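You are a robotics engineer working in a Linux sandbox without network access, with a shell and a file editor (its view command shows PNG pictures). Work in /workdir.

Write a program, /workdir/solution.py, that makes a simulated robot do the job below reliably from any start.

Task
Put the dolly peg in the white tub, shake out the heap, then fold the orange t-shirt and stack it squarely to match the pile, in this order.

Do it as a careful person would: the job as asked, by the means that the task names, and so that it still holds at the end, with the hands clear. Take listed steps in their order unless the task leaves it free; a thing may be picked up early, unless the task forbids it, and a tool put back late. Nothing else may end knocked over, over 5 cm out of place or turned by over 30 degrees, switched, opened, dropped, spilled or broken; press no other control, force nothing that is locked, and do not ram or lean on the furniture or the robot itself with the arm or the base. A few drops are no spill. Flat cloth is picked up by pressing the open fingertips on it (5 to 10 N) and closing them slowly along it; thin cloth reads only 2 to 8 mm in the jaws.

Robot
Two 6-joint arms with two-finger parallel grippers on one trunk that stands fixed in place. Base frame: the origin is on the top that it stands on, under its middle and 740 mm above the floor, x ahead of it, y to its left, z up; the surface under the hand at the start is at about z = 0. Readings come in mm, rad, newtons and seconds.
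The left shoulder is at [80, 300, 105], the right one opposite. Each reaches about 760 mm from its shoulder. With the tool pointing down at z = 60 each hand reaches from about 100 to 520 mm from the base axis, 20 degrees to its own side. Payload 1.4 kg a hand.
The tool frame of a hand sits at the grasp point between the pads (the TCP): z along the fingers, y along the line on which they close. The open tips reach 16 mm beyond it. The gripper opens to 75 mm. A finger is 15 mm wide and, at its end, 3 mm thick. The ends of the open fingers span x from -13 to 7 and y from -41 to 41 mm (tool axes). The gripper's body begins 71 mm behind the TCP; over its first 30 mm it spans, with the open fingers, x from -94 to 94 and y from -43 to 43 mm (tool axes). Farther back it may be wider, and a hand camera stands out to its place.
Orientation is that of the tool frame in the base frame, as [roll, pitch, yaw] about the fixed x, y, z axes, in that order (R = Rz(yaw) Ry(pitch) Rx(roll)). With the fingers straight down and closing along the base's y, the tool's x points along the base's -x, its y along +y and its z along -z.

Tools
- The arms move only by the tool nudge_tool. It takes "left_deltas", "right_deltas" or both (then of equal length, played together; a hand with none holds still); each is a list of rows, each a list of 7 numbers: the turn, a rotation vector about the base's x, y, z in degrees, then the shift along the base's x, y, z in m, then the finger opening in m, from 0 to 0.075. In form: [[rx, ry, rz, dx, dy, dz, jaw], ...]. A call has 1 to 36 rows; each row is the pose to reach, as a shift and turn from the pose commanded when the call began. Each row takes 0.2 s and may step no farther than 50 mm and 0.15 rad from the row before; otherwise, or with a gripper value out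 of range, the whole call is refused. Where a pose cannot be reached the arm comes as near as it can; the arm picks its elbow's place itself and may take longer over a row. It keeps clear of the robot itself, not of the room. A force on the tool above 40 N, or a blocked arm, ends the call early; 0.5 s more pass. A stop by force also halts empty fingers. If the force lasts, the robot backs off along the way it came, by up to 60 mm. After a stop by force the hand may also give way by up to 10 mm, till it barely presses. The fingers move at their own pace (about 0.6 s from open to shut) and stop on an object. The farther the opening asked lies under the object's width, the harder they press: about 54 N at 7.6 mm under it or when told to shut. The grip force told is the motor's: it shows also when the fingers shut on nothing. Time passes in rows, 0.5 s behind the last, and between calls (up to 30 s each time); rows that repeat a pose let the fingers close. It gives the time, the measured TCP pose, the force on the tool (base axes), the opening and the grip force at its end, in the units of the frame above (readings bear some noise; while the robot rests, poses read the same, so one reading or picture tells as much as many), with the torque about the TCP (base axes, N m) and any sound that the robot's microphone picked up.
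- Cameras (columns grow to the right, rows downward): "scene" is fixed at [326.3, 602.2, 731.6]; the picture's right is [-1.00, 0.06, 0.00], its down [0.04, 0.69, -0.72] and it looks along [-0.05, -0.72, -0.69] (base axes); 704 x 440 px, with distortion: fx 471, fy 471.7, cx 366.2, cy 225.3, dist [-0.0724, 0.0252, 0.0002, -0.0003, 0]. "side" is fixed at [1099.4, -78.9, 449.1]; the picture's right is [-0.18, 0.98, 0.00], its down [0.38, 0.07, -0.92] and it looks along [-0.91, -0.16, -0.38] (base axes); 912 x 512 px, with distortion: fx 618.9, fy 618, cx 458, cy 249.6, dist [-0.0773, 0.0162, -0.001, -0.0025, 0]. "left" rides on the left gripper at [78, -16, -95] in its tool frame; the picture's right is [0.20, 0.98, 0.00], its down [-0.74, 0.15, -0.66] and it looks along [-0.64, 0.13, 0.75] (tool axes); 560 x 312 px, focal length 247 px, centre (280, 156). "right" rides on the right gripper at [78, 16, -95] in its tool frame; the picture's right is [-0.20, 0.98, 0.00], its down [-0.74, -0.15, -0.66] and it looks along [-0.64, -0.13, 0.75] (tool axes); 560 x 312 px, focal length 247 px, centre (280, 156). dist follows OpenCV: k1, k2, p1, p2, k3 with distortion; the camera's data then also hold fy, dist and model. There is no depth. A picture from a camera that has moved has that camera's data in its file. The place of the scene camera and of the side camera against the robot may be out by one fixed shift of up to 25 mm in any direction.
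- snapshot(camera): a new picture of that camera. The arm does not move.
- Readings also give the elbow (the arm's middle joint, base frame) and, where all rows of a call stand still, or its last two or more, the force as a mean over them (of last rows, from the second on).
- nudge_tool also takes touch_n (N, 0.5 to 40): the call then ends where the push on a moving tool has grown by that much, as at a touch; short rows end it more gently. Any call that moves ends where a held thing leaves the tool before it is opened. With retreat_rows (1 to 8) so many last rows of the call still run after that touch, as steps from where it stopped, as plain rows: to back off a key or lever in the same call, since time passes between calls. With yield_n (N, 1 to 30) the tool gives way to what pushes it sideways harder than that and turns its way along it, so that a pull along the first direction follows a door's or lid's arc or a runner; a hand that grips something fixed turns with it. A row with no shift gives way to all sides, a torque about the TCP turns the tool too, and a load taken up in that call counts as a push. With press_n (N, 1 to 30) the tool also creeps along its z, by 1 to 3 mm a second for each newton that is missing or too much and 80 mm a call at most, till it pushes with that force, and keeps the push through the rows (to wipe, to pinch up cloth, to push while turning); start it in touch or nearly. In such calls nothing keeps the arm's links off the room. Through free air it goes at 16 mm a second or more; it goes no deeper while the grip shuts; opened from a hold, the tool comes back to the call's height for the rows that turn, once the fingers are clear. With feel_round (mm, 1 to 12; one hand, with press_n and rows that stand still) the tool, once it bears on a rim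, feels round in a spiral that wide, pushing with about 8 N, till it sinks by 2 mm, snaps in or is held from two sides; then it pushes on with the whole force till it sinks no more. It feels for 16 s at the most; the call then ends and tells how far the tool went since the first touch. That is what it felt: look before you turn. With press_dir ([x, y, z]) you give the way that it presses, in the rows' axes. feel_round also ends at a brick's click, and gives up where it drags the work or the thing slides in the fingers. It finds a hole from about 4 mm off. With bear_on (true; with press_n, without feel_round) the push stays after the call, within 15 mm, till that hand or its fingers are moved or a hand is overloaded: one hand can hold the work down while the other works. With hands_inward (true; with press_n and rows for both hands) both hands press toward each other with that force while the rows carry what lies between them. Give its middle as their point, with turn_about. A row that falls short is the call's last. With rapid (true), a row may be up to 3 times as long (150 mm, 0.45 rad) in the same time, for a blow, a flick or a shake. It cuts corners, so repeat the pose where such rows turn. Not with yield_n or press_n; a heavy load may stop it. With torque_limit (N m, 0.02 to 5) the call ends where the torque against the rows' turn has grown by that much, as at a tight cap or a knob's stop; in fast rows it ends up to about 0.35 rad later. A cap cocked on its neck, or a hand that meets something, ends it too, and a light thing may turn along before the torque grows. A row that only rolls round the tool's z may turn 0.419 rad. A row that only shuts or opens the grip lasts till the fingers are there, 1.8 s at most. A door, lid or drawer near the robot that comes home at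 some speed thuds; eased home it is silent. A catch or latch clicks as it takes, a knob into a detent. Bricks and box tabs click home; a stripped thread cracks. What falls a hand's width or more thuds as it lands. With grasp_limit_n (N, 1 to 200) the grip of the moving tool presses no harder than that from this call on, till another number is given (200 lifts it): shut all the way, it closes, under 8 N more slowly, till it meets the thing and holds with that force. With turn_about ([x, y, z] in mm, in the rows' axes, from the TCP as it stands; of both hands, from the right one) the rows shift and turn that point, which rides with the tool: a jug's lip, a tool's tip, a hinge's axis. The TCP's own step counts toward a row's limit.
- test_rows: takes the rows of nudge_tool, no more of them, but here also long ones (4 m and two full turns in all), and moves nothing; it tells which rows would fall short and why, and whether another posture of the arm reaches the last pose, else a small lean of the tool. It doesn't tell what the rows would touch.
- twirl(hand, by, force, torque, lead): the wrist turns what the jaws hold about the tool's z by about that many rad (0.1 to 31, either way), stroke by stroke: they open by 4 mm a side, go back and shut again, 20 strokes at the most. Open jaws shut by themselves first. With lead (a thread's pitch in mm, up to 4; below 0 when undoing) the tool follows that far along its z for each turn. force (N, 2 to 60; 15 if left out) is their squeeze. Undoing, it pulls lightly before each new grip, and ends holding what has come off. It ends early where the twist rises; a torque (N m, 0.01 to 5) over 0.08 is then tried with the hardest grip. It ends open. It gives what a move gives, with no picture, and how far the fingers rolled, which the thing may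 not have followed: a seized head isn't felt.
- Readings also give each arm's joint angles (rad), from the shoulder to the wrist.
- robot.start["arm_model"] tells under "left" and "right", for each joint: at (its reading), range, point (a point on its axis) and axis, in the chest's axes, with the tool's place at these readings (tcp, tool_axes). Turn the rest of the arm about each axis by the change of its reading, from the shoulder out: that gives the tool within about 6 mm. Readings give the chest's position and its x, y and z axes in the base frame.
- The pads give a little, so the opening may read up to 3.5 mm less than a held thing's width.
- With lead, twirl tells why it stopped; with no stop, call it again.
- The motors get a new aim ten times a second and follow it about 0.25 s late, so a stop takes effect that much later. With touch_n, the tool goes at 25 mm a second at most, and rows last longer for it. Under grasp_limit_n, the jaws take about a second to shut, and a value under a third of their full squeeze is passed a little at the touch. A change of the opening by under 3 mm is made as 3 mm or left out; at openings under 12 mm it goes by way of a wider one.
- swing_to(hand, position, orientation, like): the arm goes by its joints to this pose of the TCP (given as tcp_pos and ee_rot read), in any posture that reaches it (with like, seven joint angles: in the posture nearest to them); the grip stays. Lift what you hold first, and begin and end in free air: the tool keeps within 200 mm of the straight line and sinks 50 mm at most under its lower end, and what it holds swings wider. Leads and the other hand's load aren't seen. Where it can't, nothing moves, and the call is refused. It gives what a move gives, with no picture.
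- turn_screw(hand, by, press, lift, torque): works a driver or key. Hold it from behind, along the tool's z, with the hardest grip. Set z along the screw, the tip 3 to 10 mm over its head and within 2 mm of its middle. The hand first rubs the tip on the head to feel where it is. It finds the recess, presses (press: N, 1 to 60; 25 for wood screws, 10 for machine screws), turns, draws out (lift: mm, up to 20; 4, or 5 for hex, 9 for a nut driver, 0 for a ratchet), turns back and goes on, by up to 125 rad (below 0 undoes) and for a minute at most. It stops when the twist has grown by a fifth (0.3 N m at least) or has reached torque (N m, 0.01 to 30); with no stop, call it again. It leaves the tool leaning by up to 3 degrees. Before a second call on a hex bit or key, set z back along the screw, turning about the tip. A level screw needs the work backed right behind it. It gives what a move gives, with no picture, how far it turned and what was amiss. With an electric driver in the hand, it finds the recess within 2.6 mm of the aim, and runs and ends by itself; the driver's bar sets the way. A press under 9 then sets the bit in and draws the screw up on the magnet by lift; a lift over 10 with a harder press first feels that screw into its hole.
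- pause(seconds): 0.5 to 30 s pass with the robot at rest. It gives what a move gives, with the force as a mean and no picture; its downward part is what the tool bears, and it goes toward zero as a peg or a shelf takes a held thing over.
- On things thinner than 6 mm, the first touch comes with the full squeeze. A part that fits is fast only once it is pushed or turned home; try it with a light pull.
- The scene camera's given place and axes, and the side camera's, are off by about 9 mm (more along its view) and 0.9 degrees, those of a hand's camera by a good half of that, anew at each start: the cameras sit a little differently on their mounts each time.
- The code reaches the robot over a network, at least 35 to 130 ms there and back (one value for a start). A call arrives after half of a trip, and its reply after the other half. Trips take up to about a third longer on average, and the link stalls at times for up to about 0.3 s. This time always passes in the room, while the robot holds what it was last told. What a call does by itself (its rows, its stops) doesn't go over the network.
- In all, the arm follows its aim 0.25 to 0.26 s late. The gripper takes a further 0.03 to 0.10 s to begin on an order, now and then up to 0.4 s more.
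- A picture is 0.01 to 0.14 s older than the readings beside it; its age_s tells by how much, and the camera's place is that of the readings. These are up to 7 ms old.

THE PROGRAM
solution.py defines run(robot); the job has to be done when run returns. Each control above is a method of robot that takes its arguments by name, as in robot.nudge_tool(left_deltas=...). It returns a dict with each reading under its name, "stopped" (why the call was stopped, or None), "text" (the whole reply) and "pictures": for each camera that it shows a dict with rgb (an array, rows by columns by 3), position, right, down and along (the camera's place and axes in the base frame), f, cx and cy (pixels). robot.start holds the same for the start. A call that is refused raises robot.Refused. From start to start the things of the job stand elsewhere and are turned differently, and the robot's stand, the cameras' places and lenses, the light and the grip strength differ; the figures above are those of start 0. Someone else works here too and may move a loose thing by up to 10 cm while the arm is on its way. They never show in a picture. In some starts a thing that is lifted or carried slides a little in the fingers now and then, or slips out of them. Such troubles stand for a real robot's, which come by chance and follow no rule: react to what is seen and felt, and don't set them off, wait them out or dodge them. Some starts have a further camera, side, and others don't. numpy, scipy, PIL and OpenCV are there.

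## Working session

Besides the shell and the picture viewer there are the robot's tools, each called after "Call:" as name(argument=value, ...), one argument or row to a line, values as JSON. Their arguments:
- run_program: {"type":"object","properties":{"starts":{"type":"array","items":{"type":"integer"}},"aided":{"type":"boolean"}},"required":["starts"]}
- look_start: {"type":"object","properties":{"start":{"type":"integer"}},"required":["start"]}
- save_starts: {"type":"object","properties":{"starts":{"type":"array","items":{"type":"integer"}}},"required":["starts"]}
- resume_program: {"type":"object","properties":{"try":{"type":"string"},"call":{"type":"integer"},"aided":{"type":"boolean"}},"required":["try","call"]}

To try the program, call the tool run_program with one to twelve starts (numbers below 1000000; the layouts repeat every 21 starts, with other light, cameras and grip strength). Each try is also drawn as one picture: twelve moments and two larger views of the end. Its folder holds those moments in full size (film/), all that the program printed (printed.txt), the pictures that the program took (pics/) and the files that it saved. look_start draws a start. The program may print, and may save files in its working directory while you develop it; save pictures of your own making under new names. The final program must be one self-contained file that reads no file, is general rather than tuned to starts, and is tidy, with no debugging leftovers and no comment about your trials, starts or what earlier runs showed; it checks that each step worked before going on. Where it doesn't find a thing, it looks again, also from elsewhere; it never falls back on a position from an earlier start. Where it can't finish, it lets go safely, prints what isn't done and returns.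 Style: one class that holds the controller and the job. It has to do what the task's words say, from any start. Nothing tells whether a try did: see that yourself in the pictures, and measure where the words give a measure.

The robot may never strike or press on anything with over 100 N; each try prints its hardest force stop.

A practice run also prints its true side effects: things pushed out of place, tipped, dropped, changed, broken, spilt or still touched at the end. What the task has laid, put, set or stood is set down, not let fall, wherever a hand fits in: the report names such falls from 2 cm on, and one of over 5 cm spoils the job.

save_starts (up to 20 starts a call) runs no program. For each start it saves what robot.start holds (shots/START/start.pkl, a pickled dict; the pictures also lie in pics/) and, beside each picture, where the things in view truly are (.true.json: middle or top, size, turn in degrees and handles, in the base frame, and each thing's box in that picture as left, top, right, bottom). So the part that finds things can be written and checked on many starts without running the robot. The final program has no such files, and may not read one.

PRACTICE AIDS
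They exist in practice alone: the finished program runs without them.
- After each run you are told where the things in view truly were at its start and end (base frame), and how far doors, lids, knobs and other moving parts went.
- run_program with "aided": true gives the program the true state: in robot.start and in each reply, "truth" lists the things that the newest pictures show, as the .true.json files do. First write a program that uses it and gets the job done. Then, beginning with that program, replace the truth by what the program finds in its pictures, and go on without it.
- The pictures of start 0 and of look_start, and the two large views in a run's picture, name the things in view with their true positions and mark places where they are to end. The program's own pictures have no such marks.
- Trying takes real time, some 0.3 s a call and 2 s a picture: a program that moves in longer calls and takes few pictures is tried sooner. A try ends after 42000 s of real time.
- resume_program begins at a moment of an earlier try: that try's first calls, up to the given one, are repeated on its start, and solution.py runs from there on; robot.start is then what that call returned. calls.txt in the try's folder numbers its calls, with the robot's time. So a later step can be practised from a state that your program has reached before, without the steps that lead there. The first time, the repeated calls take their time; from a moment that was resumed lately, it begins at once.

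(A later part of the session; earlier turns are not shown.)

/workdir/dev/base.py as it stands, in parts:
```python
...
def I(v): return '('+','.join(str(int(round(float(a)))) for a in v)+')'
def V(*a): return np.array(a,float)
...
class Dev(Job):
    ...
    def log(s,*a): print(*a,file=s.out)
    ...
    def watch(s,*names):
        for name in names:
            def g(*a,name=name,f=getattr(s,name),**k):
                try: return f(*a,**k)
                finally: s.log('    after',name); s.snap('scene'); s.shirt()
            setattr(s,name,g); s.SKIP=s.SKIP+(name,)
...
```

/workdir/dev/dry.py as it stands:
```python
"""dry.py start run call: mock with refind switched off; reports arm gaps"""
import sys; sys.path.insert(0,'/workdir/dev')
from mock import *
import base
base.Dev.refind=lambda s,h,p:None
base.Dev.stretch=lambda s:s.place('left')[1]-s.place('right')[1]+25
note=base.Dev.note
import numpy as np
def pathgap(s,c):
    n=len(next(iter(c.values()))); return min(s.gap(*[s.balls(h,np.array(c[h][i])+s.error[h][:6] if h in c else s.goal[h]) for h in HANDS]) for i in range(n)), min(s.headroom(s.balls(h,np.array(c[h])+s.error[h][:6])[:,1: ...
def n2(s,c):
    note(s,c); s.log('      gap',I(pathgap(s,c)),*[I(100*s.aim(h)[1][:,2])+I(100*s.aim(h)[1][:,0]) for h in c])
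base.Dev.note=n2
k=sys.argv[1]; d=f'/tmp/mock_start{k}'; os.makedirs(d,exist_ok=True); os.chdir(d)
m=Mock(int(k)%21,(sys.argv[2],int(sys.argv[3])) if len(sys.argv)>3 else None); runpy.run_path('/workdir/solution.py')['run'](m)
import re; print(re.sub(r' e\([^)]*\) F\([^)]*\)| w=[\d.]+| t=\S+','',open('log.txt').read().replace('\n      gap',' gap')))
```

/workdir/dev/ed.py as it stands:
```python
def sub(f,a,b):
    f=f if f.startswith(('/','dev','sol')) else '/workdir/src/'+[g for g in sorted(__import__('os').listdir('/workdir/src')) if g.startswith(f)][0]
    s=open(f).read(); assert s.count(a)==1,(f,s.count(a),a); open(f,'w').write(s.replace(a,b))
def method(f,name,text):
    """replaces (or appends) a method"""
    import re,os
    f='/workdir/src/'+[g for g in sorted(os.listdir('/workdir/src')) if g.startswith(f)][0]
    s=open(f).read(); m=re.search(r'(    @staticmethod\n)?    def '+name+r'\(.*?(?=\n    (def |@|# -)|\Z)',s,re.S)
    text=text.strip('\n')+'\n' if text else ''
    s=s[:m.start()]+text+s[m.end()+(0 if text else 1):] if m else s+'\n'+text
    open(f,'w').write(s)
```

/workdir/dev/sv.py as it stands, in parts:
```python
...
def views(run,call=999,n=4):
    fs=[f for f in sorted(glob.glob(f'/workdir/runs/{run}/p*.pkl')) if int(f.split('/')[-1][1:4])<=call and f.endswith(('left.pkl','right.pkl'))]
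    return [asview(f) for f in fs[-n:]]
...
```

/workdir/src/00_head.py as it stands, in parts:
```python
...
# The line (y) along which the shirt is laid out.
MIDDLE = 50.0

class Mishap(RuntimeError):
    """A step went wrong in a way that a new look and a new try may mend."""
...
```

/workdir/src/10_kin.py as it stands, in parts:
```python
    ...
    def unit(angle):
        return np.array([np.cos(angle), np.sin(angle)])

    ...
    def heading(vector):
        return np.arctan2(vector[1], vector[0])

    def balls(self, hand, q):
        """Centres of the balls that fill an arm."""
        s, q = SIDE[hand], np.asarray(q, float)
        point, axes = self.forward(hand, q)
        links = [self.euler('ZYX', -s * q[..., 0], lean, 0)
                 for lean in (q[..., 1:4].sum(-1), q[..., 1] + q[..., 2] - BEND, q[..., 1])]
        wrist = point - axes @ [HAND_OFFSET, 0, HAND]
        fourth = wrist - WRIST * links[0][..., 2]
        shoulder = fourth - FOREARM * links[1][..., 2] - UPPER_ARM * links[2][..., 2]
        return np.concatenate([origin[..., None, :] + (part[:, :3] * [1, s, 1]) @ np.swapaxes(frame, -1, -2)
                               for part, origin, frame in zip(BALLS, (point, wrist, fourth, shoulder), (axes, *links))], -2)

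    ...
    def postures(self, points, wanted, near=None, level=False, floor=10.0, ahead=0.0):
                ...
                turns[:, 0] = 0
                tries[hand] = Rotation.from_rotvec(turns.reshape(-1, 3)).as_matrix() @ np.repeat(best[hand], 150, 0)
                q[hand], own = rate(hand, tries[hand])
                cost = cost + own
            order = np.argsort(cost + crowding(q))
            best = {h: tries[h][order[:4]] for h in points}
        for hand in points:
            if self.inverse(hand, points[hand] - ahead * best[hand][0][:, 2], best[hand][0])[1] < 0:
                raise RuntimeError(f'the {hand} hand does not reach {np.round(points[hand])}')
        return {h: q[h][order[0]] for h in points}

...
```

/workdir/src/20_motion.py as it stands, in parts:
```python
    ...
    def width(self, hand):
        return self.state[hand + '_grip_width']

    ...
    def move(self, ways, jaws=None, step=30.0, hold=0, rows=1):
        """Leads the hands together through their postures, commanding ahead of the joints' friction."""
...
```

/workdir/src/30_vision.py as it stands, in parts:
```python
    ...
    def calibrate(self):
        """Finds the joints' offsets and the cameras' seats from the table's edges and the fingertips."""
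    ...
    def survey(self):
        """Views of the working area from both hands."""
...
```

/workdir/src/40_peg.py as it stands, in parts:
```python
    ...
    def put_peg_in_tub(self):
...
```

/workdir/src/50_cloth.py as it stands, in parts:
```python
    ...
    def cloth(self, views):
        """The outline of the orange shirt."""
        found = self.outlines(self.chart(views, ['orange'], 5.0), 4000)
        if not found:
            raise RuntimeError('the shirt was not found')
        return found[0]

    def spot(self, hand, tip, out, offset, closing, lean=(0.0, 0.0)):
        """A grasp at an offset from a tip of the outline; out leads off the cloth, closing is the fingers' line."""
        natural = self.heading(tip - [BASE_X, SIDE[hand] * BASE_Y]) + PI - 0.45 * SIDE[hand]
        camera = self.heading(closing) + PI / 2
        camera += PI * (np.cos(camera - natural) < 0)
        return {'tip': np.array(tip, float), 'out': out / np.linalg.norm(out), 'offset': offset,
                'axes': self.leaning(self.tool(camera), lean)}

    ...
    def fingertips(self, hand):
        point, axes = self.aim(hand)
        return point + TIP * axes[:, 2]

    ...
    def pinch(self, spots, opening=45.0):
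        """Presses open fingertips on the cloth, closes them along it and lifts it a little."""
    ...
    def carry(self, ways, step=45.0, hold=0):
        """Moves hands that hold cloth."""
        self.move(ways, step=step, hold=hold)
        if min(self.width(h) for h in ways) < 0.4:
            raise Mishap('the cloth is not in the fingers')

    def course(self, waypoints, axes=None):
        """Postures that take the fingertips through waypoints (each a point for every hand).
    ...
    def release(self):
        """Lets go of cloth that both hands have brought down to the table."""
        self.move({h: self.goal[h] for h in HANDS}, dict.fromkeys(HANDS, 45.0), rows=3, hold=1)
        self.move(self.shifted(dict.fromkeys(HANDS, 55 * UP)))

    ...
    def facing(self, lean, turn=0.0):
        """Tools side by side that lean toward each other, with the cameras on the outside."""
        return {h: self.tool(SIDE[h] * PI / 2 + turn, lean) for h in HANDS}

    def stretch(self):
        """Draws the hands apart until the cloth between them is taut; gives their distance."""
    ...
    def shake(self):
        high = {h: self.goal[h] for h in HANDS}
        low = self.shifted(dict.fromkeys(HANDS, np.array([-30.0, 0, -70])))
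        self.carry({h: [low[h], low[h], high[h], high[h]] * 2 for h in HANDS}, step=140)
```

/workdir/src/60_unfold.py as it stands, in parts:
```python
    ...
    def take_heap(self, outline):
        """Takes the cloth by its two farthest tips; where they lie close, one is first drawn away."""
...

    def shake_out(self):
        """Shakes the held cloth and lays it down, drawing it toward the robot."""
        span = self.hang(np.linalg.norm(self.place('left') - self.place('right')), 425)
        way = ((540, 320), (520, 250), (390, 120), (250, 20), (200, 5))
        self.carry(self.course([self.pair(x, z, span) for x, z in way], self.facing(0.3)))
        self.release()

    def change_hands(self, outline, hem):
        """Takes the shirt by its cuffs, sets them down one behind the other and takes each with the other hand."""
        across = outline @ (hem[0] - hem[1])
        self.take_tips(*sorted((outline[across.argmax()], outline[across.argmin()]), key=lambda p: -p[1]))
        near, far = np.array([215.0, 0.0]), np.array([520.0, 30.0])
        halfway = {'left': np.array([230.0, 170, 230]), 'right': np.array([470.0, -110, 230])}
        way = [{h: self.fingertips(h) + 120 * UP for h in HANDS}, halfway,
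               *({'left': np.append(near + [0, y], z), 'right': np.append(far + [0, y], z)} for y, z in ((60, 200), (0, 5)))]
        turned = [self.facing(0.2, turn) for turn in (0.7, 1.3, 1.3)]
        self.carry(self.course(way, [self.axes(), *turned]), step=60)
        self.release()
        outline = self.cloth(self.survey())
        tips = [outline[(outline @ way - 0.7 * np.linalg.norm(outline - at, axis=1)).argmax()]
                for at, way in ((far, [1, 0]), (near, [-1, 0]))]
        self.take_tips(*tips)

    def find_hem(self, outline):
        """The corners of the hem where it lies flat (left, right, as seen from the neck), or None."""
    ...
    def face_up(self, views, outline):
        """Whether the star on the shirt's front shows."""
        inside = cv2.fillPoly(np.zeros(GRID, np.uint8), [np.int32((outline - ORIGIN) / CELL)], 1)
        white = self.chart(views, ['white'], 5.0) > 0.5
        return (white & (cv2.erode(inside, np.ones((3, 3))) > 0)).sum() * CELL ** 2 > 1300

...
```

View /workdir/view/a.png

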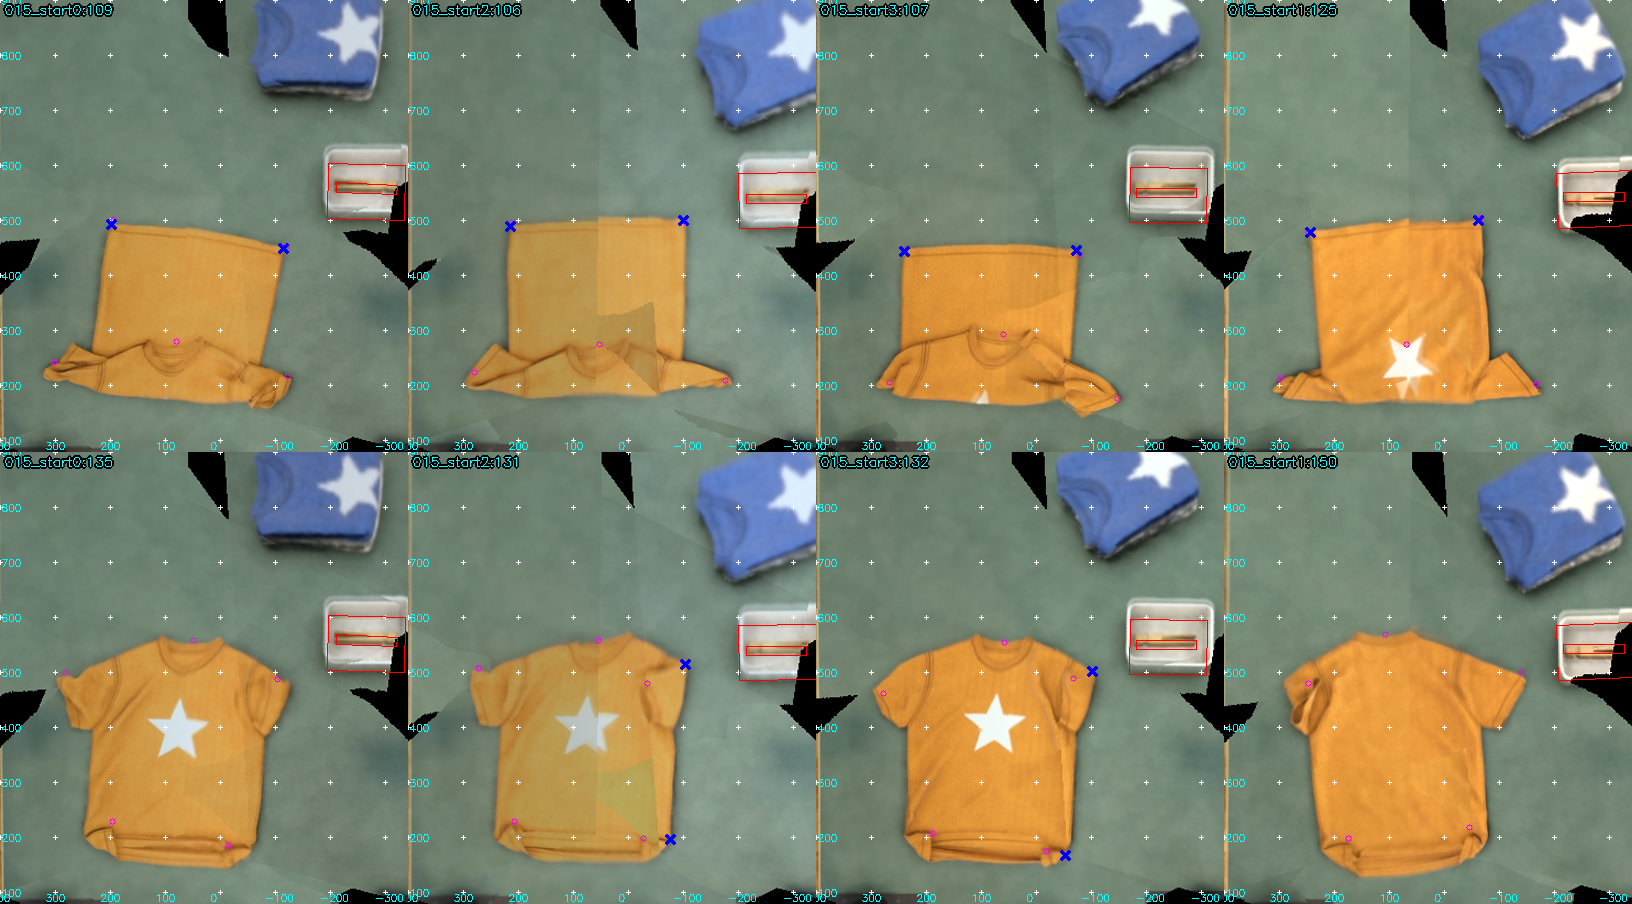

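```bash
cd /workdir; for r in 018 019 020; do echo == $r; grep -E "survey|turn_over|own" runs/${r}_start1/log.txt | cut -c1-150 | head -30; done; ls runs/020_start1/p*.png | sed 's/.*\///' | tr '\n' ' '
```

```text
== 018
[153] touch_down<wedge t=177/4  |r (260,-95,28) e(0,2,10) F(-1,-4,8) w=35.6
[165] touch_down<wedge t=189/46  |r (350,-94,27) e(0,1,9) F(0,-3,5) w=35.6
== 019
[151] survey<look t=173/1  |l (333,246,363) e(-2,0,2) F(1,0,3) w=0.0 |r (335,-117,331) e(1,-2,-7) F(0,0,0) w=0.0
[154] survey<look t=176/4  |l (384,230,306) e(-1,0,-5) F(-3,-1,-4) w=0.0 |r (340,-212,307) e(1,1,1) F(0,1,-2) w=0.0
[161] touch_down<pinch t=183/16  |r (463,-129,20) e(-7,-1,12) F(5,3,8) w=30.1
[165] turn_over<fold_in t=192/70  |r (436,124,32) e(2,4,6) F(0,-3,0) w=2.2
[166] set_jaws<turn_over t=193/77  |r (439,129,38) e(5,9,12) F(-4,-6,-1) w=25.3
[167] turn_over<fold_in t=194/84  |r (434,159,92) e(3,4,-5) F(0,0,-1) w=25.3
== 020
[151] survey<look t=173/1  |l (333,246,363) e(-2,0,2) F(1,0,3) w=0.0 |r (335,-117,331) e(1,-2,-7) F(0,0,0) w=0.0
[154] survey<look t=176/4  |l (384,230,306) e(-1,0,-5) F(-3,-1,-4) w=0.0 |r (340,-212,307) e(1,1,1) F(0,1,-2) w=0.0
[161] touch_down<pinch t=183/18  |r (472,-127,20) e(0,1,12) F(6,4,10) w=30.1
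[165] turn_over<fold_in t=191/89  |r (437,124,32) e(1,4,6) F(-3,-7,-1) w=1.5
[166] set_jaws<turn_over t=192/97  |r (438,125,33) e(2,4,6) F(-1,-2,0) w=24.6
[167] turn_over<fold_in t=194/108  |r (437,161,90) e(5,6,-7) F(2,2,-2) w=24.6
[168] rise<survey t=195/109  |r (438,158,177) e(6,2,7) F(2,3,0) w=24.6
[169] survey<look t=198/112  |l (339,247,357) e(4,1,-4) F(-1,1,2) w=0.0 |r (334,-116,333) e(0,-1,-5) F(3,0,3) w=0.0
[172] survey<look t=200/115  |l (384,230,306) e(-1,1,-4) F(-2,-1,-3) w=0.0 |r (340,-212,307) e(1,1,1) F(0,1,-2) w=0.0
[179] touch_down<pinch t=208/142  |l (461,260,16) e(-1,-1,8) F(6,1,10) w=29.9
[183] turn_over<fold_in t=220/277  |l (467,139,29) e(-4,-2,2) F(-5,4,-1) w=2.6
[184] set_jaws<turn_over t=220/283  |l (468,140,34) e(-3,-1,6) F(-6,5,-1) w=24.6
[185] turn_over<fold_in t=222/295  |l (471,110,97) e(-4,4,0) F(1,-1,0) w=24.6
[186] rise<survey t=223/297  |l (472,109,172) e(-3,3,2) F(-1,2,0) w=24.6
[187] survey<look t=226/299  |l (332,244,363) e(-3,-2,3) F(1,0,3) w=0.0 |r (339,-115,335) e(5,0,-3) F(1,-1,2) w=0.0
[190] survey<look t=228/301  |l (385,231,306) e(0,1,-5) F(-3,0,-4) w=0.0 |r (340,-214,307) e(1,-1,1) F(1,1,-2) w=0.0
[197] touch_down<pinch t=236/322  |l (155,179,16) e(0,1,9) F(-2,4,18) w=39.2 |r (178,-18,23) e(1,3,16) F(-2,-2,17) w=40.0
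[201] turn_over<fold_hem t=254/493  |l (493,212,29) e(1,-1,0) F(-4,0,0) w=2.0 |r (505,14,40) e(-4,1,12) F(-8,-4,0) w=7.7
[202] set_jaws<turn_over t=256/514  |l (493,213,29) e(2,-1,0) F(-5,0,0) w=25.1 |r (505,15,41) e(-4,2,12) F(-5,-3,-2) w=24.6
[203] turn_over<fold_hem t=258/531  |l (525,218,93) e(-2,1,-6) F(1,-1,-1) w=25.1 |r (552,21,99) e(7,5,1) F(1,2,-1) w=24.6
[204] rise<survey t=259/532  |l (527,218,170) e(0,1,0) F(2,0,0) w=25.1 |r (552,21,175) e(8,5,5) F(7,4,2) w=24.6
[205] survey t=263/535  |l (333,245,362) e(-1,-1,2) F(1,0,3) w=0.0 |r (331,-115,335) e(-3,1,-3) F(2,-1,2) w=0.0
[208] survey t=265/537  |l (384,231,306) e(-1,1,-5) F(-3,0,-3) w=0.0 |r (341,-214,309) e(2,0,3) F(3,1,0) w=0.0
p152_left.png p153_right.png p155_left.png p156_right.png p159_right.png p170_left.png p171_right.png p173_left.png p174_right.png p177_left.png p188_left.png p189_right.png p191_left.png p192_right.png p194_left.png p195_right.png p206_left.png p207_right.png p209_left.png p210_right.png p211_side.png 
```

```bash
cd /workdir; S=1.5 X="(100,640)" Y="(-180,340)" python3 dev/sv.py 020_start1:156 020_start1:174 020_start1:192 020_start1:210
```

```text
(no output)
```

View /workdir/view/a.png

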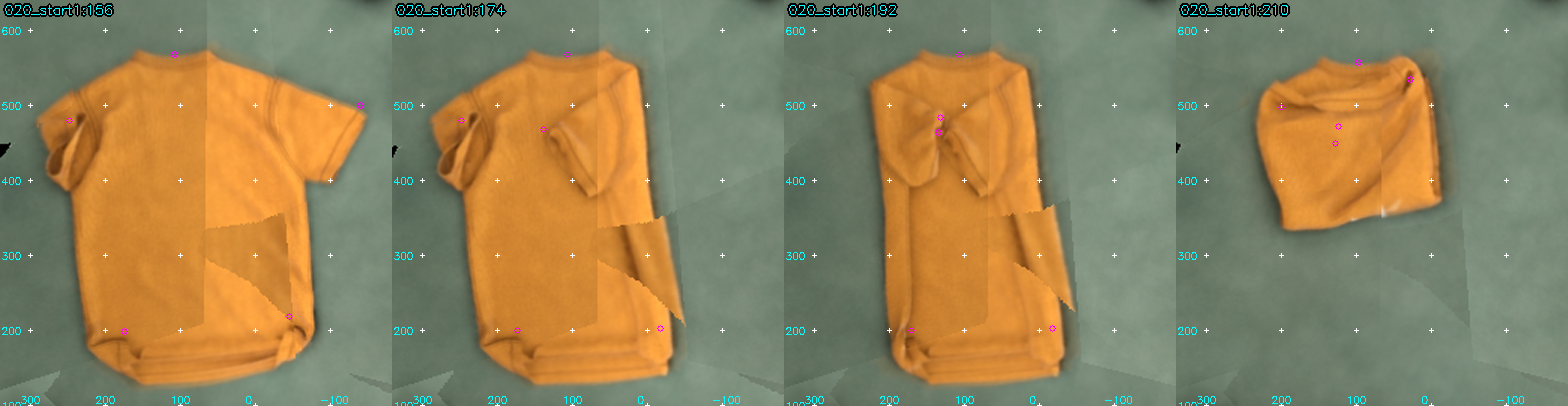

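```bash
cd /workdir; python3 - <<'E'
import sys; sys.path.insert(0,'dev')
from ed import *
sub('00',"MIDDLE = 50.0","MIDDLE = 70.0")
method('50','pair','''
    def pair(self, x, z, span, y=MIDDLE, turn=0.0):
        """Points for the two hands, a span apart round a middle, side by side unless they are turned."""
        return {h: np.append([x, y] + SIDE[h] * span / 2 * self.unit(PI / 2 + turn), z) for h in HANDS}
''')
method('60','change_hands','')
method('60','hang','''
    def hang(self, height, slack=0.0):
        """Holds the cloth up, taut between the hands, and shakes it; gives their distance."""
        left, right = (self.fingertips(h)[:2] for h in HANDS)
        span, turn = np.linalg.norm(left - right) - slack, self.heading(left - right) - PI / 2
        way, axes = [{h: self.fingertips(h) + 110 * UP for h in HANDS}], [self.axes()]
        for part in np.linspace(0, 1, 2 + int(abs(turn) / 0.5))[1:]:
            x, y, z = (1 - part) * np.append((left + right) / 2, 110) + part * np.array([330, MIDDLE, height])
            way.append(self.pair(x, z, span, y, (1 - part) * turn))
            axes.append(self.facing(0.3, (1 - part) * turn))
        self.carry(self.course(way, axes), step=70)
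        span = self.stretch()
        self.shake()
        return span
''')
method('60','shake_out','''
    def shake_out(self):
        """Shakes the held cloth and lays it down, drawing it toward the robot."""
        span = self.hang(425)
        way = ((540, 320), (520, 250), (390, 120), (250, 20), (200, 5))
        self.carry(self.course([self.pair(x, z, span, 50) for x, z in way], self.facing(0.3)))
        self.release()
''')
method('60','spread','''
    def take_hem(self, corners, out):
        """Pinches the corners of the hem (for the left hand, for the right one); out leads off the cloth."""
        left = (corners[0] - corners[1]) / np.linalg.norm(corners[0] - corners[1])
        axes, spots = self.facing(0.25, self.heading(left) - PI / 2), {}
        for hand, tip in zip(HANDS, corners):
            side = SIDE[hand] * left
            spots[hand] = {**self.spot(hand, tip, side + out, -19 * out - 14 * side, out), 'axes': axes[hand]}
        self.pinch(spots, 36.0)

    def change_hands(self):
        """Sets the held corners down one behind the other and takes each with the other hand."""
        span = self.hang(455, 10.0)
        way = ((380, 150, 410, 0.3), (380, 150, 300, 0.8), (365, 90, 170, 1.3), (360, 10, 60, 1.55), (360, -40, 8, 1.55))
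        self.carry(self.course([self.pair(x, z, span - 6, y, -turn) for x, y, z, turn in way],
                               [self.facing(0.25, -turn) for *_, turn in way]))
        far, near = (self.fingertips(h)[:2] for h in HANDS)
        self.release()
        outline = self.cloth(self.survey())
        corners = [outline[(outline @ way - 0.6 * np.linalg.norm(outline - at, axis=1)).argmax()]
                   for at, way in ((near, [-0.7, -0.7]), (far, [0.7, -0.7]))]
        self.take_hem(corners, np.array([0.0, -1.0]))

    def spread(self, hem, face_up):
        """Takes the shirt by the corners of its hem, shakes it and lays it face down with the neck far."""
        left = (hem[0] - hem[1]) / np.linalg.norm(hem[0] - hem[1])
        self.take_hem(hem if left[1] > 0 else hem[::-1], np.array([left[1], -left[0]]))
        if (left[1] > 0) != face_up:
            self.change_hands()
        span = self.hang(455, 10.0)
        way = ((500, 100, 455), (595, 100, 425), (580, 100, 370), (450, 90, 245), (310, 80, 115), (200, 70, 30), (150, 70, 8))
        self.carry(self.course([self.pair(x, z, span, y) for x, y, z in way], self.facing(0.3)))
        self.release()
''')
E
cat > solution.py <<'E'
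import sys; sys.path.insert(0,'/workdir/dev')
from base import *
from sv import views
def run(robot):
    j=Dev(robot,('015_start0',108)); j.blocks={'tub':dict(centre=V(550,-240),along=PI/2,length=155,width=120,height=45)}
    vs=views('015_start0',109); o=j.cloth(vs); hem=j.find_hem(o)
    j.survey=lambda:(Job.survey(j),vs)[1]; j.SKIP+=('survey',)
    tt=j.take_hem; n=[0]
    def f(a,b):
        n[0]+=1; tt(a if n[0]==1 else (V(205,-58),V(518,-60)),b)
    j.take_hem=f; j.SKIP+=('take_hem',)
    j.spread(hem,False); j.survey()
E
time python3 dev/dry.py 0 015_start0 108 2>&1 | grep -v "^low" | cut -c1-200
```

```text
[109] send<pinch  |l (474,190,60) |r (434,-101,60) gap (116,94) (-3,-25,-97)(13,96,-25) (3,25,-97)(-13,-96,-25)
[110] send<pinch  |l (473,190,40) |r (433,-101,40) gap (117,83) (-3,-25,-97)(13,96,-25) (3,25,-97)(-13,-96,-25)
[111] send<touch_down  |l (472,191,-3) |r (432,-102,-3) gap (118,72) (-3,-25,-97)(13,96,-25) (3,25,-97)(-13,-96,-25)
[112] send<press  |l (471,191,-26) |r (432,-102,-25) gap (119,66) (-3,-25,-97)(13,96,-25) (3,25,-97)(-13,-96,-25)
[113] send<pinch  |l (471,191,-26) |r (432,-102,-25) gap (119,66) (-3,-25,-97)(13,96,-25) (3,25,-97)(-13,-96,-25)
[114] send<pinch  |l (472,191,51) |r (432,-102,51) gap (117,76) (-3,-25,-97)(13,96,-25) (3,25,-97)(-13,-96,-25)
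[115] send<hang  |l (307,218,465) |r (311,-85,466) gap (117,100) (72,-54,-44)(27,80,-54) (55,71,-44)(25,-65,-72)
[116] send<shake  |l (319,216,459) |r (321,-79,458) gap (224,100) (72,-54,-44)(27,80,-54) (55,71,-44)(25,-65,-72)
[117] send<change_hands  |l (523,-43,23) |r (198,-46,23) gap (33,98) (4,-26,-96)(86,50,-10) (29,10,-95)(-96,-4,-29)
[118] send<release  |l (523,-43,23) |r (198,-46,23) gap (47,98) (4,-26,-96)(86,50,-10) (29,10,-95)(-96,-4,-29)
[119] send<release  |l (515,-34,90) |r (197,-47,86) gap (53,100) (10,-31,-95)(86,50,-7) (30,12,-95)(-95,-2,-30)
[120] send<rise  |l (523,-35,187) |r (194,-49,178) gap (69,100) (25,-39,-89)(86,52,1) (32,16,-93)(-95,0,-32)
[121] send<survey  |l (329,244,359) |r (336,-116,340) gap (99,100) (60,-59,-55)(15,-58,80) (9,85,-52)(4,52,86)
[124] send<survey  |l (384,230,307) |r (342,-217,315) gap (295,100) (46,-44,-77)(-27,-90,35) (44,46,-77)(-30,88,36)
[127] send<pinch  |l (208,-39,60) |r (502,-39,58) gap (32,100) (76,-9,-65)(-65,-4,-76) (17,-4,-98)(83,-54,16)
[128] send<pinch  |l (208,-38,37) |r (503,-39,54) gap (42,100) (73,-9,-68)(-69,-7,-72) (20,-2,-98)(82,-54,18)
[129] send<touch_down  |l (208,-36,-6) |r (501,-39,-2) gap (40,80) (71,-9,-70)(-70,-6,-71) (20,-5,-98)(83,-52,20)
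[130] send<press  |l (207,-35,-30) |r (500,-39,-34) gap (49,55) (71,-9,-70)(-70,-6,-71) (20,-5,-98)(83,-52,20)
[131] send<pinch  |l (207,-35,-30) |r (500,-39,-34) gap (54,55) (71,-9,-70)(-70,-6,-71) (20,-5,-98)(83,-52,20)
[132] send<pinch  |l (208,-40,47) |r (500,-41,51) gap (41,91) (71,-8,-69)(-70,-5,-71) (21,-2,-98)(82,-54,19)
[133] send<hang  |l (319,213,462) |r (315,-85,469) gap (29,100) (77,-44,-46)(17,83,-52) (53,72,-45)(34,-67,-66)
[134] send<shake  |l (318,214,459) |r (321,-78,458) gap (207,100) (77,-44,-46)(17,83,-52) (53,72,-45)(34,-67,-66)
[135] send<spread  |l (152,234,20) |r (152,-95,22) gap (141,100) (-7,-32,-95)(0,95,-32) (-6,25,-97)(2,-97,-25)
[136] send<release  |l (152,234,20) |r (152,-95,22) gap (162,100) (-7,-32,-95)(0,95,-32) (-6,25,-97)(2,-97,-25)
[137] send<release  |l (148,236,84) |r (151,-97,86) gap (161,100) (-7,-32,-95)(0,95,-32) (-6,25,-97)(2,-97,-25)
[138] send<rise  |l (147,241,174) |r (150,-100,177) gap (167,100) (25,-41,-88)(-1,90,-43) (-3,29,-96)(2,-96,-29)
[139] send<survey  |l (341,249,368) |r (336,-116,340) gap (185,100) (60,-59,-55)(15,-58,80) (9,85,-52)(4,52,86)
[142] send<survey  |l (384,230,307) |r (342,-217,315) gap (295,100) (46,-44,-77)(-27,-90,35) (44,46,-77)(-30,88,36)

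real	0m6.581s
user	0m6.063s
sys	0m0.665s
```

```bash
cd /workdir; python3 - <<'E'
import sys; sys.path.insert(0,'dev')
from ed import *
sub('60',"((380, 150, 410, 0.3), (380, 150, 300, 0.8), (365, 90, 170, 1.3), (360, 10, 60, 1.55), (360, -40, 8, 1.55))","((390, 170, 410, 0.25), (390, 180, 300, 0.65), (380, 120, 170, 1.15), (370, 45, 60, 1.5), (370, 0, 8, 1.55))")
E
sed -i 's/V(205,-58),V(518,-60)/V(210,-18),V(528,-20)/' solution.py
time python3 dev/dry.py 0 015_start0 108 2>&1 | grep -v "^low" | cut -c1-200 | sed -n '9,22p'
```

```text
[117] send<change_hands  |l (537,2,23) |r (211,-6,24) gap (36,100) (8,-24,-97)(83,56,-7) (22,15,-96)(-97,1,-23)
[118] send<release  |l (537,2,23) |r (211,-6,24) gap (40,100) (8,-24,-97)(83,56,-7) (22,15,-96)(-97,1,-23)
[119] send<release  |l (527,9,90) |r (207,-8,87) gap (41,100) (13,-26,-96)(82,57,-4) (24,17,-95)(-97,0,-24)
[120] send<rise  |l (525,9,181) |r (205,-10,178) gap (54,100) (24,-34,-91)(83,56,1) (27,23,-93)(-96,0,-27)
[121] send<survey  |l (334,246,363) |r (329,-117,348) gap (91,100) (60,-59,-55)(15,-58,80) (9,85,-52)(4,52,86)
[124] send<survey  |l (384,230,307) |r (342,-217,315) gap (295,100) (46,-44,-77)(-27,-90,35) (44,46,-77)(-30,88,36)
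[127] send<pinch  |l (225,1,63) |r (514,2,75) gap (35,100) (8,-35,-93)(-100,-5,-7) (12,25,-96)(85,-53,-3)
[128] send<pinch  |l (225,0,44) |r (512,1,42) gap (43,84) (5,-32,-95)(-100,-8,-2) (10,25,-96)(84,-54,-5)
[129] send<touch_down  |l (224,2,1) |r (510,1,-4) gap (40,61) (0,-37,-93)(-100,-2,1) (7,19,-98)(84,-54,-4)
[130] send<press  |l (223,3,-18) |r (510,0,-38) gap (39,44) (0,-37,-93)(-100,-2,1) (7,19,-98)(84,-54,-4)
[131] send<pinch  |l (223,3,-18) |r (510,0,-38) gap (39,44) (0,-37,-93)(-100,-2,1) (7,19,-98)(84,-54,-4)
[132] send<pinch  |l (226,0,49) |r (510,0,52) gap (38,76) (5,-35,-94)(-100,-4,-4) (11,21,-97)(85,-53,-2)
[133] send<hang  |l (427,76,322) |r (197,34,345) gap (-61,100) (74,-49,-46)(26,84,-47) (56,71,-44)(22,-63,-74)
[134] send<hang  |l (311,219,458) |r (327,-75,468) gap (119,100) (74,-49,-46)(26,84,-47) (56,71,-44)(22,-63,-74)
real	0m7.134s
user	0m7.193s
sys	0m0.151s
```

```bash
cd /workdir; python3 - <<'E'
import sys; sys.path.insert(0,'dev')
from ed import *
sub('60',"self.heading(left - right) - PI / 2\n        way,","self.wrap(self.heading(left - right) - PI / 2)\n        way,")
sub('10',"    def balls(self, hand, q):","    @staticmethod\n    def wrap(angle):\n        return (angle + PI) % (2 * PI) - PI\n\n    def balls(self, hand, q):")
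E
time python3 dev/dry.py 0 015_start0 108 2>&1 | grep -v "^low" | cut -c1-200 | sed -n '21,23p'; grep -v "^\s*$" runs/015_start4/printed.txt | tail -5;  grep -v "^\s*$" runs/015_start17/printed.txt | tail -5; tail -5 runs/015_start17/log.txt | cut -c1-200; tail -4 runs/015_start4/log.txt | cut -c1-200
```

```text
[133] send<hang  |l (318,215,459) |r (310,-83,467) gap (35,100) (75,-47,-46)(19,82,-54) (50,74,-45)(37,-65,-66)
[134] send<shake  |l (318,215,459) |r (322,-80,458) gap (217,100) (75,-47,-46)(19,82,-54) (50,74,-45)(37,-65,-66)
[135] send<spread  |l (153,235,20) |r (152,-95,22) gap (141,100) (-8,-32,-94)(0,95,-32) (-6,26,-96)(1,-96,-26)
the cloth is not in the fingers
a move was cut short
[48] search<put_peg_in_tub t=47/44  |r (372,-258,203) e(-2,-2,-5) F(4,-1,1) w=1.1
[50] take_peg<put_peg_in_tub t=49/46  |r (434,-175,148) e(-6,5,-2) F(-5,0,-5) w=74.9
[51] take_peg<put_peg_in_tub t=50/47  |r (440,-182,97) e(0,-1,-3) F(1,0,2) w=74.9
[53] take_peg<put_peg_in_tub t=54/50  |r (139,-311,104) e(0,0,0) F(2,1,2) w=74.9
     > right hand out of reach, approached as far as the arm can: row 13 (row 13: the arm would meet the robot's body; short by 5.0 mm and 0.035 rad)
[71] pinch<shake_out t=76/136  |l (350,-165,25) e(-1,-11,21) F(-1,3,3) w=0.0
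[72] pinch<shake_out t=76/146  |l (348,-160,57) e(-3,-6,16) F(-4,6,-1) w=0.0
    after pinch
    own (240,-276,1) (232,-203,1) (347,-144,1) (159,-252,1) neck (258,-113,5) open 0.21 top 110.0 box (184,-298,3) (363,-146,7) (280,-97,2) (136,-267,4)
real	0m6.869s
user	0m6.386s
sys	0m0.678s
```

```bash
cd /workdir; python3 - <<'E'
import sys; sys.path.insert(0,'dev')
from ed import *
method('60','put_down','''
    def put_down(self):
        """After a mishap: lays out across the table what a hand still holds."""
        held = [h for h in HANDS if self.jaw[h] == 0 and self.width(h) > 0.4]
        if len(held) == 1 and self.aim(held[0])[0][2] > 100:
            hand, other = held[0], HANDS[held[0] == 'left']
            self.move({other: PARK}, step=90)
            way = [{hand: np.array([370, MIDDLE + SIDE[hand] * y, z])} for y, z in ((-70, 380), (-70, 250), (110, 80), (200, 8))]
            self.move(self.course(way, self.facing(0.3)), step=45)
        elif held:
            self.move(self.course([{h: np.append(self.fingertips(h)[:2], 8) for h in held}], self.facing(0.3)), step=45)
        self.release()
''')
sub('10','raise RuntimeError(f\'the {hand} hand does not reach','raise Mishap(f\'the {hand} hand does not reach')
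E
cat > solution.py <<'E'
import sys; sys.path.insert(0,'/workdir/dev')
from base import *
def run(robot):
    j=Dev(robot); j.watch('shake_out','hang','spread')
    j.calibrate(); j.put_peg_in_tub()
    for attempt in range(5):
        try:
            vs=j.survey(); o=j.cloth(vs); hem=j.find_hem(o); up=j.face_up(vs,o); j.log('LOOK hem',hem and [I(p) for p in hem],'up',up)
            if hem is None: j.take_heap(o); j.shake_out()
            else: j.spread(hem,up); break
        except Mishap as e: j.log('MISHAP',e); print(j.n,e); j.put_down()
    j.survey()
E
```

```text
(no output)
```

Call:
run_program(
  starts=[0,1,2,4,5,7,12,17],
  aided=true,
)

```text
start 0: the program ran to its end; ended at 288 s after 224 calls; force stops 0; side effects: none; picture: runs/025_start0/film.png
truly, at the start (base frame, mm): dolly peg middle [442.0, -236.0, 9.0], turned -20.0 degrees; dolly tub top [552.0, -265.0, 4.0], turned -1.0 degrees; orange t-shirt middle [254.0, -203.0, 32.0], its own corners (two of the hem, then the upper outer ends) [[250.0, -124.0, 1.0], [259.0, -196.0, 1.0], [156.0, -252.0, 1.0], [331.0, -148.0, 1.0]], the middle of its top edge [232.0, -287.0, 5.0], 21% lying open; white tub middle [552.0, -265.0, 23.0], turned -1.0 degrees; folded blue t-shirt middle [807.0, -180.0, 31.0], turned -5.0 degrees; folded white t-shirt middle [819.0, -182.0, 10.0], turned -7.0 degrees
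truly, at the end (base frame, mm): dolly peg middle [553.0, -266.0, 13.0], turned 178.0 degrees; dolly tub top [552.0, -265.0, 4.0], turned -1.0 degrees; orange t-shirt middle [294.0, 70.0, 5.0], its own corners (two of the hem, then the upper outer ends) [[374.0, 27.0, 11.0], [180.0, -178.0, 14.0], [492.0, -55.0, 9.0], [211.0, 299.0, 17.0]], the middle of its top edge [404.0, 194.0, 2.0], 66% lying open; white tub middle [552.0, -265.0, 23.0], turned -1.0 degrees
139 the cloth is not in the fingers

start 1: the program ran to its end; ended at 291 s after 222 calls; force stops 0; side effects: none; picture: runs/025_start1/film.png
truly, at the start (base frame, mm): dolly peg middle [451.0, -272.0, 9.0], turned 3.0 degrees; dolly tub top [538.0, -276.0, 4.0], turned 2.0 degrees; orange t-shirt middle [236.0, -197.0, 32.0], its own corners (two of the hem, then the upper outer ends) [[240.0, -276.0, 1.0], [231.0, -204.0, 1.0], [334.0, -148.0, 1.0], [159.0, -252.0, 1.0]], the middle of its top edge [258.0, -113.0, 5.0], 21% lying open; white tub middle [538.0, -276.0, 23.0], turned 2.0 degrees; brass thumb nut middle [500.0, 336.0, -185.0], turned -180.0 degrees; brass thumb nut middle [554.0, 336.0, -185.0], turned -180.0 degrees; fretwork board middle [527.0, 228.0, -190.0], turned 180.0 degrees; brass thumb nut middle [608.0, 336.0, -185.0], turned -180.0 degrees; folded blue t-shirt middle [761.0, -186.0, 31.0], turned 28.0 degrees; folded white t-shirt middle [773.0, -184.0, 10.0], turned 25.0 degrees
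truly, at the end (base frame, mm): dolly peg middle [544.0, -272.0, 13.0], turned 1.0 degrees; dolly tub top [538.0, -276.0, 4.0], turned 2.0 degrees; orange t-shirt middle [411.0, 117.0, 12.0], its own corners (two of the hem, then the upper outer ends) [[302.0, -67.0, 2.0], [541.0, 36.0, 2.0], [515.0, 329.0, 3.0], [292.0, 11.0, 1.0]], the middle of its top edge [424.0, 151.0, 8.0], 50% lying open; white tub middle [538.0, -276.0, 23.0], turned 2.0 degrees
212 the cloth is not in the fingers

start 2: the program ran to its end; ended at 196 s after 154 calls; force stops 0; side effects: none; picture: runs/025_start2/film.png
truly, at the start (base frame, mm): dolly peg middle [447.0, -257.0, 9.0], turned -1.0 degrees; dolly tub top [536.0, -271.0, 4.0], turned 1.0 degrees; orange t-shirt middle [254.0, -203.0, 32.0], its own corners (two of the hem, then the upper outer ends) [[250.0, -124.0, 1.0], [259.0, -196.0, 1.0], [156.0, -252.0, 1.0], [331.0, -148.0, 1.0]], the middle of its top edge [232.0, -287.0, 5.0], 21% lying open; white tub middle [536.0, -271.0, 23.0], turned 1.0 degrees; folded blue t-shirt middle [763.0, -242.0, 31.0], turned 20.0 degrees; folded white t-shirt middle [769.0, -239.0, 10.0], turned 17.0 degrees
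truly, at the end (base frame, mm): dolly peg middle [539.0, -270.0, 13.0], turned 0.0 degrees; dolly tub top [536.0, -271.0, 4.0], turned 1.0 degrees; orange t-shirt middle [322.0, 89.0, 6.0], its own corners (two of the hem, then the upper outer ends) [[177.0, -89.0, 2.0], [243.0, 197.0, 8.0], [425.0, 219.0, 1.0], [414.0, -54.0, 8.0]], the middle of its top edge [504.0, 119.0, 2.0], 74% lying open; white tub middle [536.0, -271.0, 23.0], turned 1.0 degrees

start 4: the program crashed; ended at 151 s after 127 calls; force stops 0; side effects: star tee is still touched; picture: runs/025_start4/film.png
truly, at the start (base frame, mm): dolly peg middle [447.0, -279.0, 9.0], turned 13.0 degrees; dolly tub top [542.0, -308.0, 4.0], turned 4.0 degrees; orange t-shirt middle [236.0, -197.0, 32.0], its own corners (two of the hem, then the upper outer ends) [[240.0, -276.0, 1.0], [231.0, -204.0, 1.0], [334.0, -148.0, 1.0], [159.0, -252.0, 1.0]], the middle of its top edge [258.0, -113.0, 5.0], 21% lying open; white tub middle [542.0, -308.0, 23.0], turned 4.0 degrees; folded blue t-shirt middle [777.0, -206.0, 31.0], turned 20.0 degrees; folded white t-shirt middle [783.0, -204.0, 10.0], turned 18.0 degrees; slab glass board middle [97.0, 228.0, -196.0], turned 180.0 degrees
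truly, at the end (base frame, mm): dolly peg middle [544.0, -307.0, 13.0], turned 4.0 degrees; dolly tub top [542.0, -308.0, 4.0], turned 4.0 degrees; orange t-shirt middle [340.0, 67.0, 5.0], its own corners (two of the hem, then the upper outer ends) [[163.0, -88.0, 3.0], [184.0, 233.0, 8.0], [457.0, 277.0, 6.0], [467.0, -99.0, 18.0]], the middle of its top edge [535.0, 59.0, 2.0], 84% lying open; slab glass board middle [97.0, 228.0, -196.0], turned 180.0 degrees; white tub middle [542.0, -308.0, 23.0], turned 4.0 degrees
97 a move was cut short
124 a move was cut short
Traceback (most recent call last):
  File "solution.py", line 10, in run
    else: j.spread(hem,up); break
          ~~~~~~~~^^^^^^^^
  File "/workdir/dev/base.py", line 57, in g
    try: return f(*a,**k)
                ~^^^^^^^^
  File "job", line 839, in spread
  File "job", line 689, in carry
  File "job", line 266, in move
  File "/workdir/dev/base.py", line 36, in send
    try: Job.send(s,commands,jaws,**o)
         ~~~~~~~~^^^^^^^^^^^^^^^^^^^^^
  File "job", line 241, in send
base.Mishap: a move was cut short

During handling of the above exception, another exception occurred:

Traceback (most recent call last):
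  File "solution.py", line 11, in run
    except Mishap as e: j.log('MISHAP',e); print(j.n,e); j.put_down()
                                                         ~~~~~~~~~~^^
  File "job", line 852, in put_down
  File "job", line 709, in release
  File "job", line 266, in move
  File "/workdir/dev/base.py", line 36, in send
    try: Job.send(s,commands,jaws,**o)
         ~~~~~~~~^^^^^^^^^^^^^^^^^^^^^
  File "job", line 241, in send
base.Mishap: a move was cut short

start 5: the program ran to its end; ended at 291 s after 196 calls; force stops 0; side effects: none; picture: runs/025_start5/film.png
truly, at the start (base frame, mm): dolly peg middle [454.0, -317.0, 9.0], turned 17.0 degrees; dolly tub top [552.0, -258.0, 4.0], turned -1.0 degrees; orange t-shirt middle [254.0, -203.0, 32.0], its own corners (two of the hem, then the upper outer ends) [[250.0, -124.0, 1.0], [259.0, -196.0, 1.0], [156.0, -252.0, 1.0], [331.0, -148.0, 1.0]], the middle of its top edge [232.0, -287.0, 5.0], 21% lying open; white tub middle [552.0, -258.0, 23.0], turned -1.0 degrees; folded blue t-shirt middle [797.0, -202.0, 31.0], turned -3.0 degrees; folded white t-shirt middle [808.0, -204.0, 10.0], turned -6.0 degrees
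truly, at the end (base frame, mm): dolly peg middle [557.0, -258.0, 13.0], turned -1.0 degrees; dolly tub top [552.0, -258.0, 4.0], turned -1.0 degrees; orange t-shirt middle [300.0, 96.0, 7.0], its own corners (two of the hem, then the upper outer ends) [[181.0, -85.0, 23.0], [229.0, 122.0, 2.0], [347.0, 245.0, 2.0], [415.0, -65.0, 7.0]], the middle of its top edge [478.0, 151.0, 2.0], 73% lying open; white tub middle [552.0, -258.0, 23.0], turned -1.0 degrees
138 the cloth is not in the fingers

start 7: the program ran to its end; ended at 348 s after 222 calls; force stops 0; side effects: none; picture: runs/025_start7/film.png
truly, at the start (base frame, mm): dolly peg middle [435.0, -298.0, 9.0], turned -18.0 degrees; dolly tub top [536.0, -287.0, 4.0], turned 0.0 degrees; orange t-shirt middle [254.0, -203.0, 32.0], its own corners (two of the hem, then the upper outer ends) [[250.0, -124.0, 1.0], [259.0, -196.0, 1.0], [156.0, -252.0, 1.0], [331.0, -148.0, 1.0]], the middle of its top edge [232.0, -287.0, 5.0], 21% lying open; white tub middle [536.0, -287.0, 23.0], turned 0.0 degrees; folded blue t-shirt middle [745.0, -189.0, 31.0], turned 17.0 degrees; folded white t-shirt middle [749.0, -187.0, 10.0], turned 14.0 degrees
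truly, at the end (base frame, mm): dolly peg middle [540.0, -293.0, 13.0], turned 180.0 degrees; dolly tub top [536.0, -287.0, 4.0], turned 0.0 degrees; orange t-shirt middle [314.0, 61.0, 7.0], its own corners (two of the hem, then the upper outer ends) [[160.0, -80.0, 23.0], [169.0, 218.0, 10.0], [448.0, 226.0, 1.0], [363.0, -63.0, 11.0]], the middle of its top edge [498.0, 31.0, 2.0], 74% lying open; white tub middle [536.0, -287.0, 23.0], turned 0.0 degrees
166 the cloth is not in the fingers

start 12: the program ran to its end; ended at 219 s after 152 calls; force stops 0; side effects: none; picture: runs/025_start12/film.png
truly, at the start (base frame, mm): dolly peg middle [434.0, -232.0, 9.0], turned -15.0 degrees; dolly tub top [554.0, -295.0, 4.0], turned -9.0 degrees; orange t-shirt middle [236.0, -197.0, 32.0], its own corners (two of the hem, then the upper outer ends) [[240.0, -276.0, 1.0], [231.0, -204.0, 1.0], [334.0, -148.0, 1.0], [159.0, -252.0, 1.0]], the middle of its top edge [258.0, -113.0, 5.0], 21% lying open; white tub middle [554.0, -295.0, 23.0], turned -9.0 degrees; folded blue t-shirt middle [762.0, -174.0, 31.0], turned 11.0 degrees; folded white t-shirt middle [764.0, -172.0, 10.0], turned 9.0 degrees
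truly, at the end (base frame, mm): dolly peg middle [562.0, -293.0, 13.0], turned 171.0 degrees; dolly tub top [554.0, -295.0, 4.0], turned -9.0 degrees; orange t-shirt middle [347.0, 66.0, 5.0], its own corners (two of the hem, then the upper outer ends) [[155.0, 220.0, 2.0], [151.0, -92.0, 2.0], [435.0, -51.0, 1.0], [474.0, 248.0, 3.0]], the middle of its top edge [544.0, 53.0, 2.0], 87% lying open; white tub middle [554.0, -295.0, 23.0], turned -9.0 degrees

start 17: the program ran to its end; ended at 228 s after 186 calls; force stops 0; side effects: none; picture: runs/025_start17/film.png
truly, at the start (base frame, mm): dolly peg middle [458.0, -271.0, 9.0], turned 7.0 degrees; dolly tub top [545.0, -275.0, 4.0], turned 1.0 degrees; orange t-shirt middle [236.0, -197.0, 32.0], its own corners (two of the hem, then the upper outer ends) [[240.0, -276.0, 1.0], [231.0, -204.0, 1.0], [334.0, -148.0, 1.0], [159.0, -252.0, 1.0]], the middle of its top edge [258.0, -113.0, 5.0], 21% lying open; white tub middle [545.0, -275.0, 23.0], turned 1.0 degrees; brass thumb nut middle [446.0, 336.0, -185.0], turned -180.0 degrees; brass thumb nut middle [500.0, 336.0, -185.0], turned -180.0 degrees; round pocket frame middle [312.0, 218.0, -180.0], turned -180.0 degrees; brass thumb nut middle [554.0, 336.0, -185.0], turned -180.0 degrees; fretwork board middle [527.0, 228.0, -190.0], turned 180.0 degrees; folded blue t-shirt middle [748.0, -221.0, 31.0], turned 20.0 degrees; green glass wedge middle [167.0, 312.0, -183.0], turned 96.0 degrees; folded white t-shirt middle [753.0, -218.0, 10.0], turned 17.0 degrees; red glass wedge middle [97.0, 312.0, -183.0], turned -76.0 degrees; slab glass board middle [97.0, 228.0, -196.0], turned 180.0 degrees
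truly, at the end (base frame, mm): dolly peg middle [549.0, -275.0, 13.0], turned -1.0 degrees; dolly tub top [545.0, -275.0, 4.0], turned 1.0 degrees; orange t-shirt middle [241.0, 44.0, 15.0], its own corners (two of the hem, then the upper outer ends) [[277.0, 91.0, 41.0], [277.0, 106.0, 19.0], [186.0, 251.0, 4.0], [226.0, -224.0, 3.0]], the middle of its top edge [283.0, 26.0, 25.0], 32% lying open; white tub middle [545.0, -275.0, 23.0], turned 1.0 degrees
111 a move was cut short
155 a move was cut short
174 a move was cut short
```

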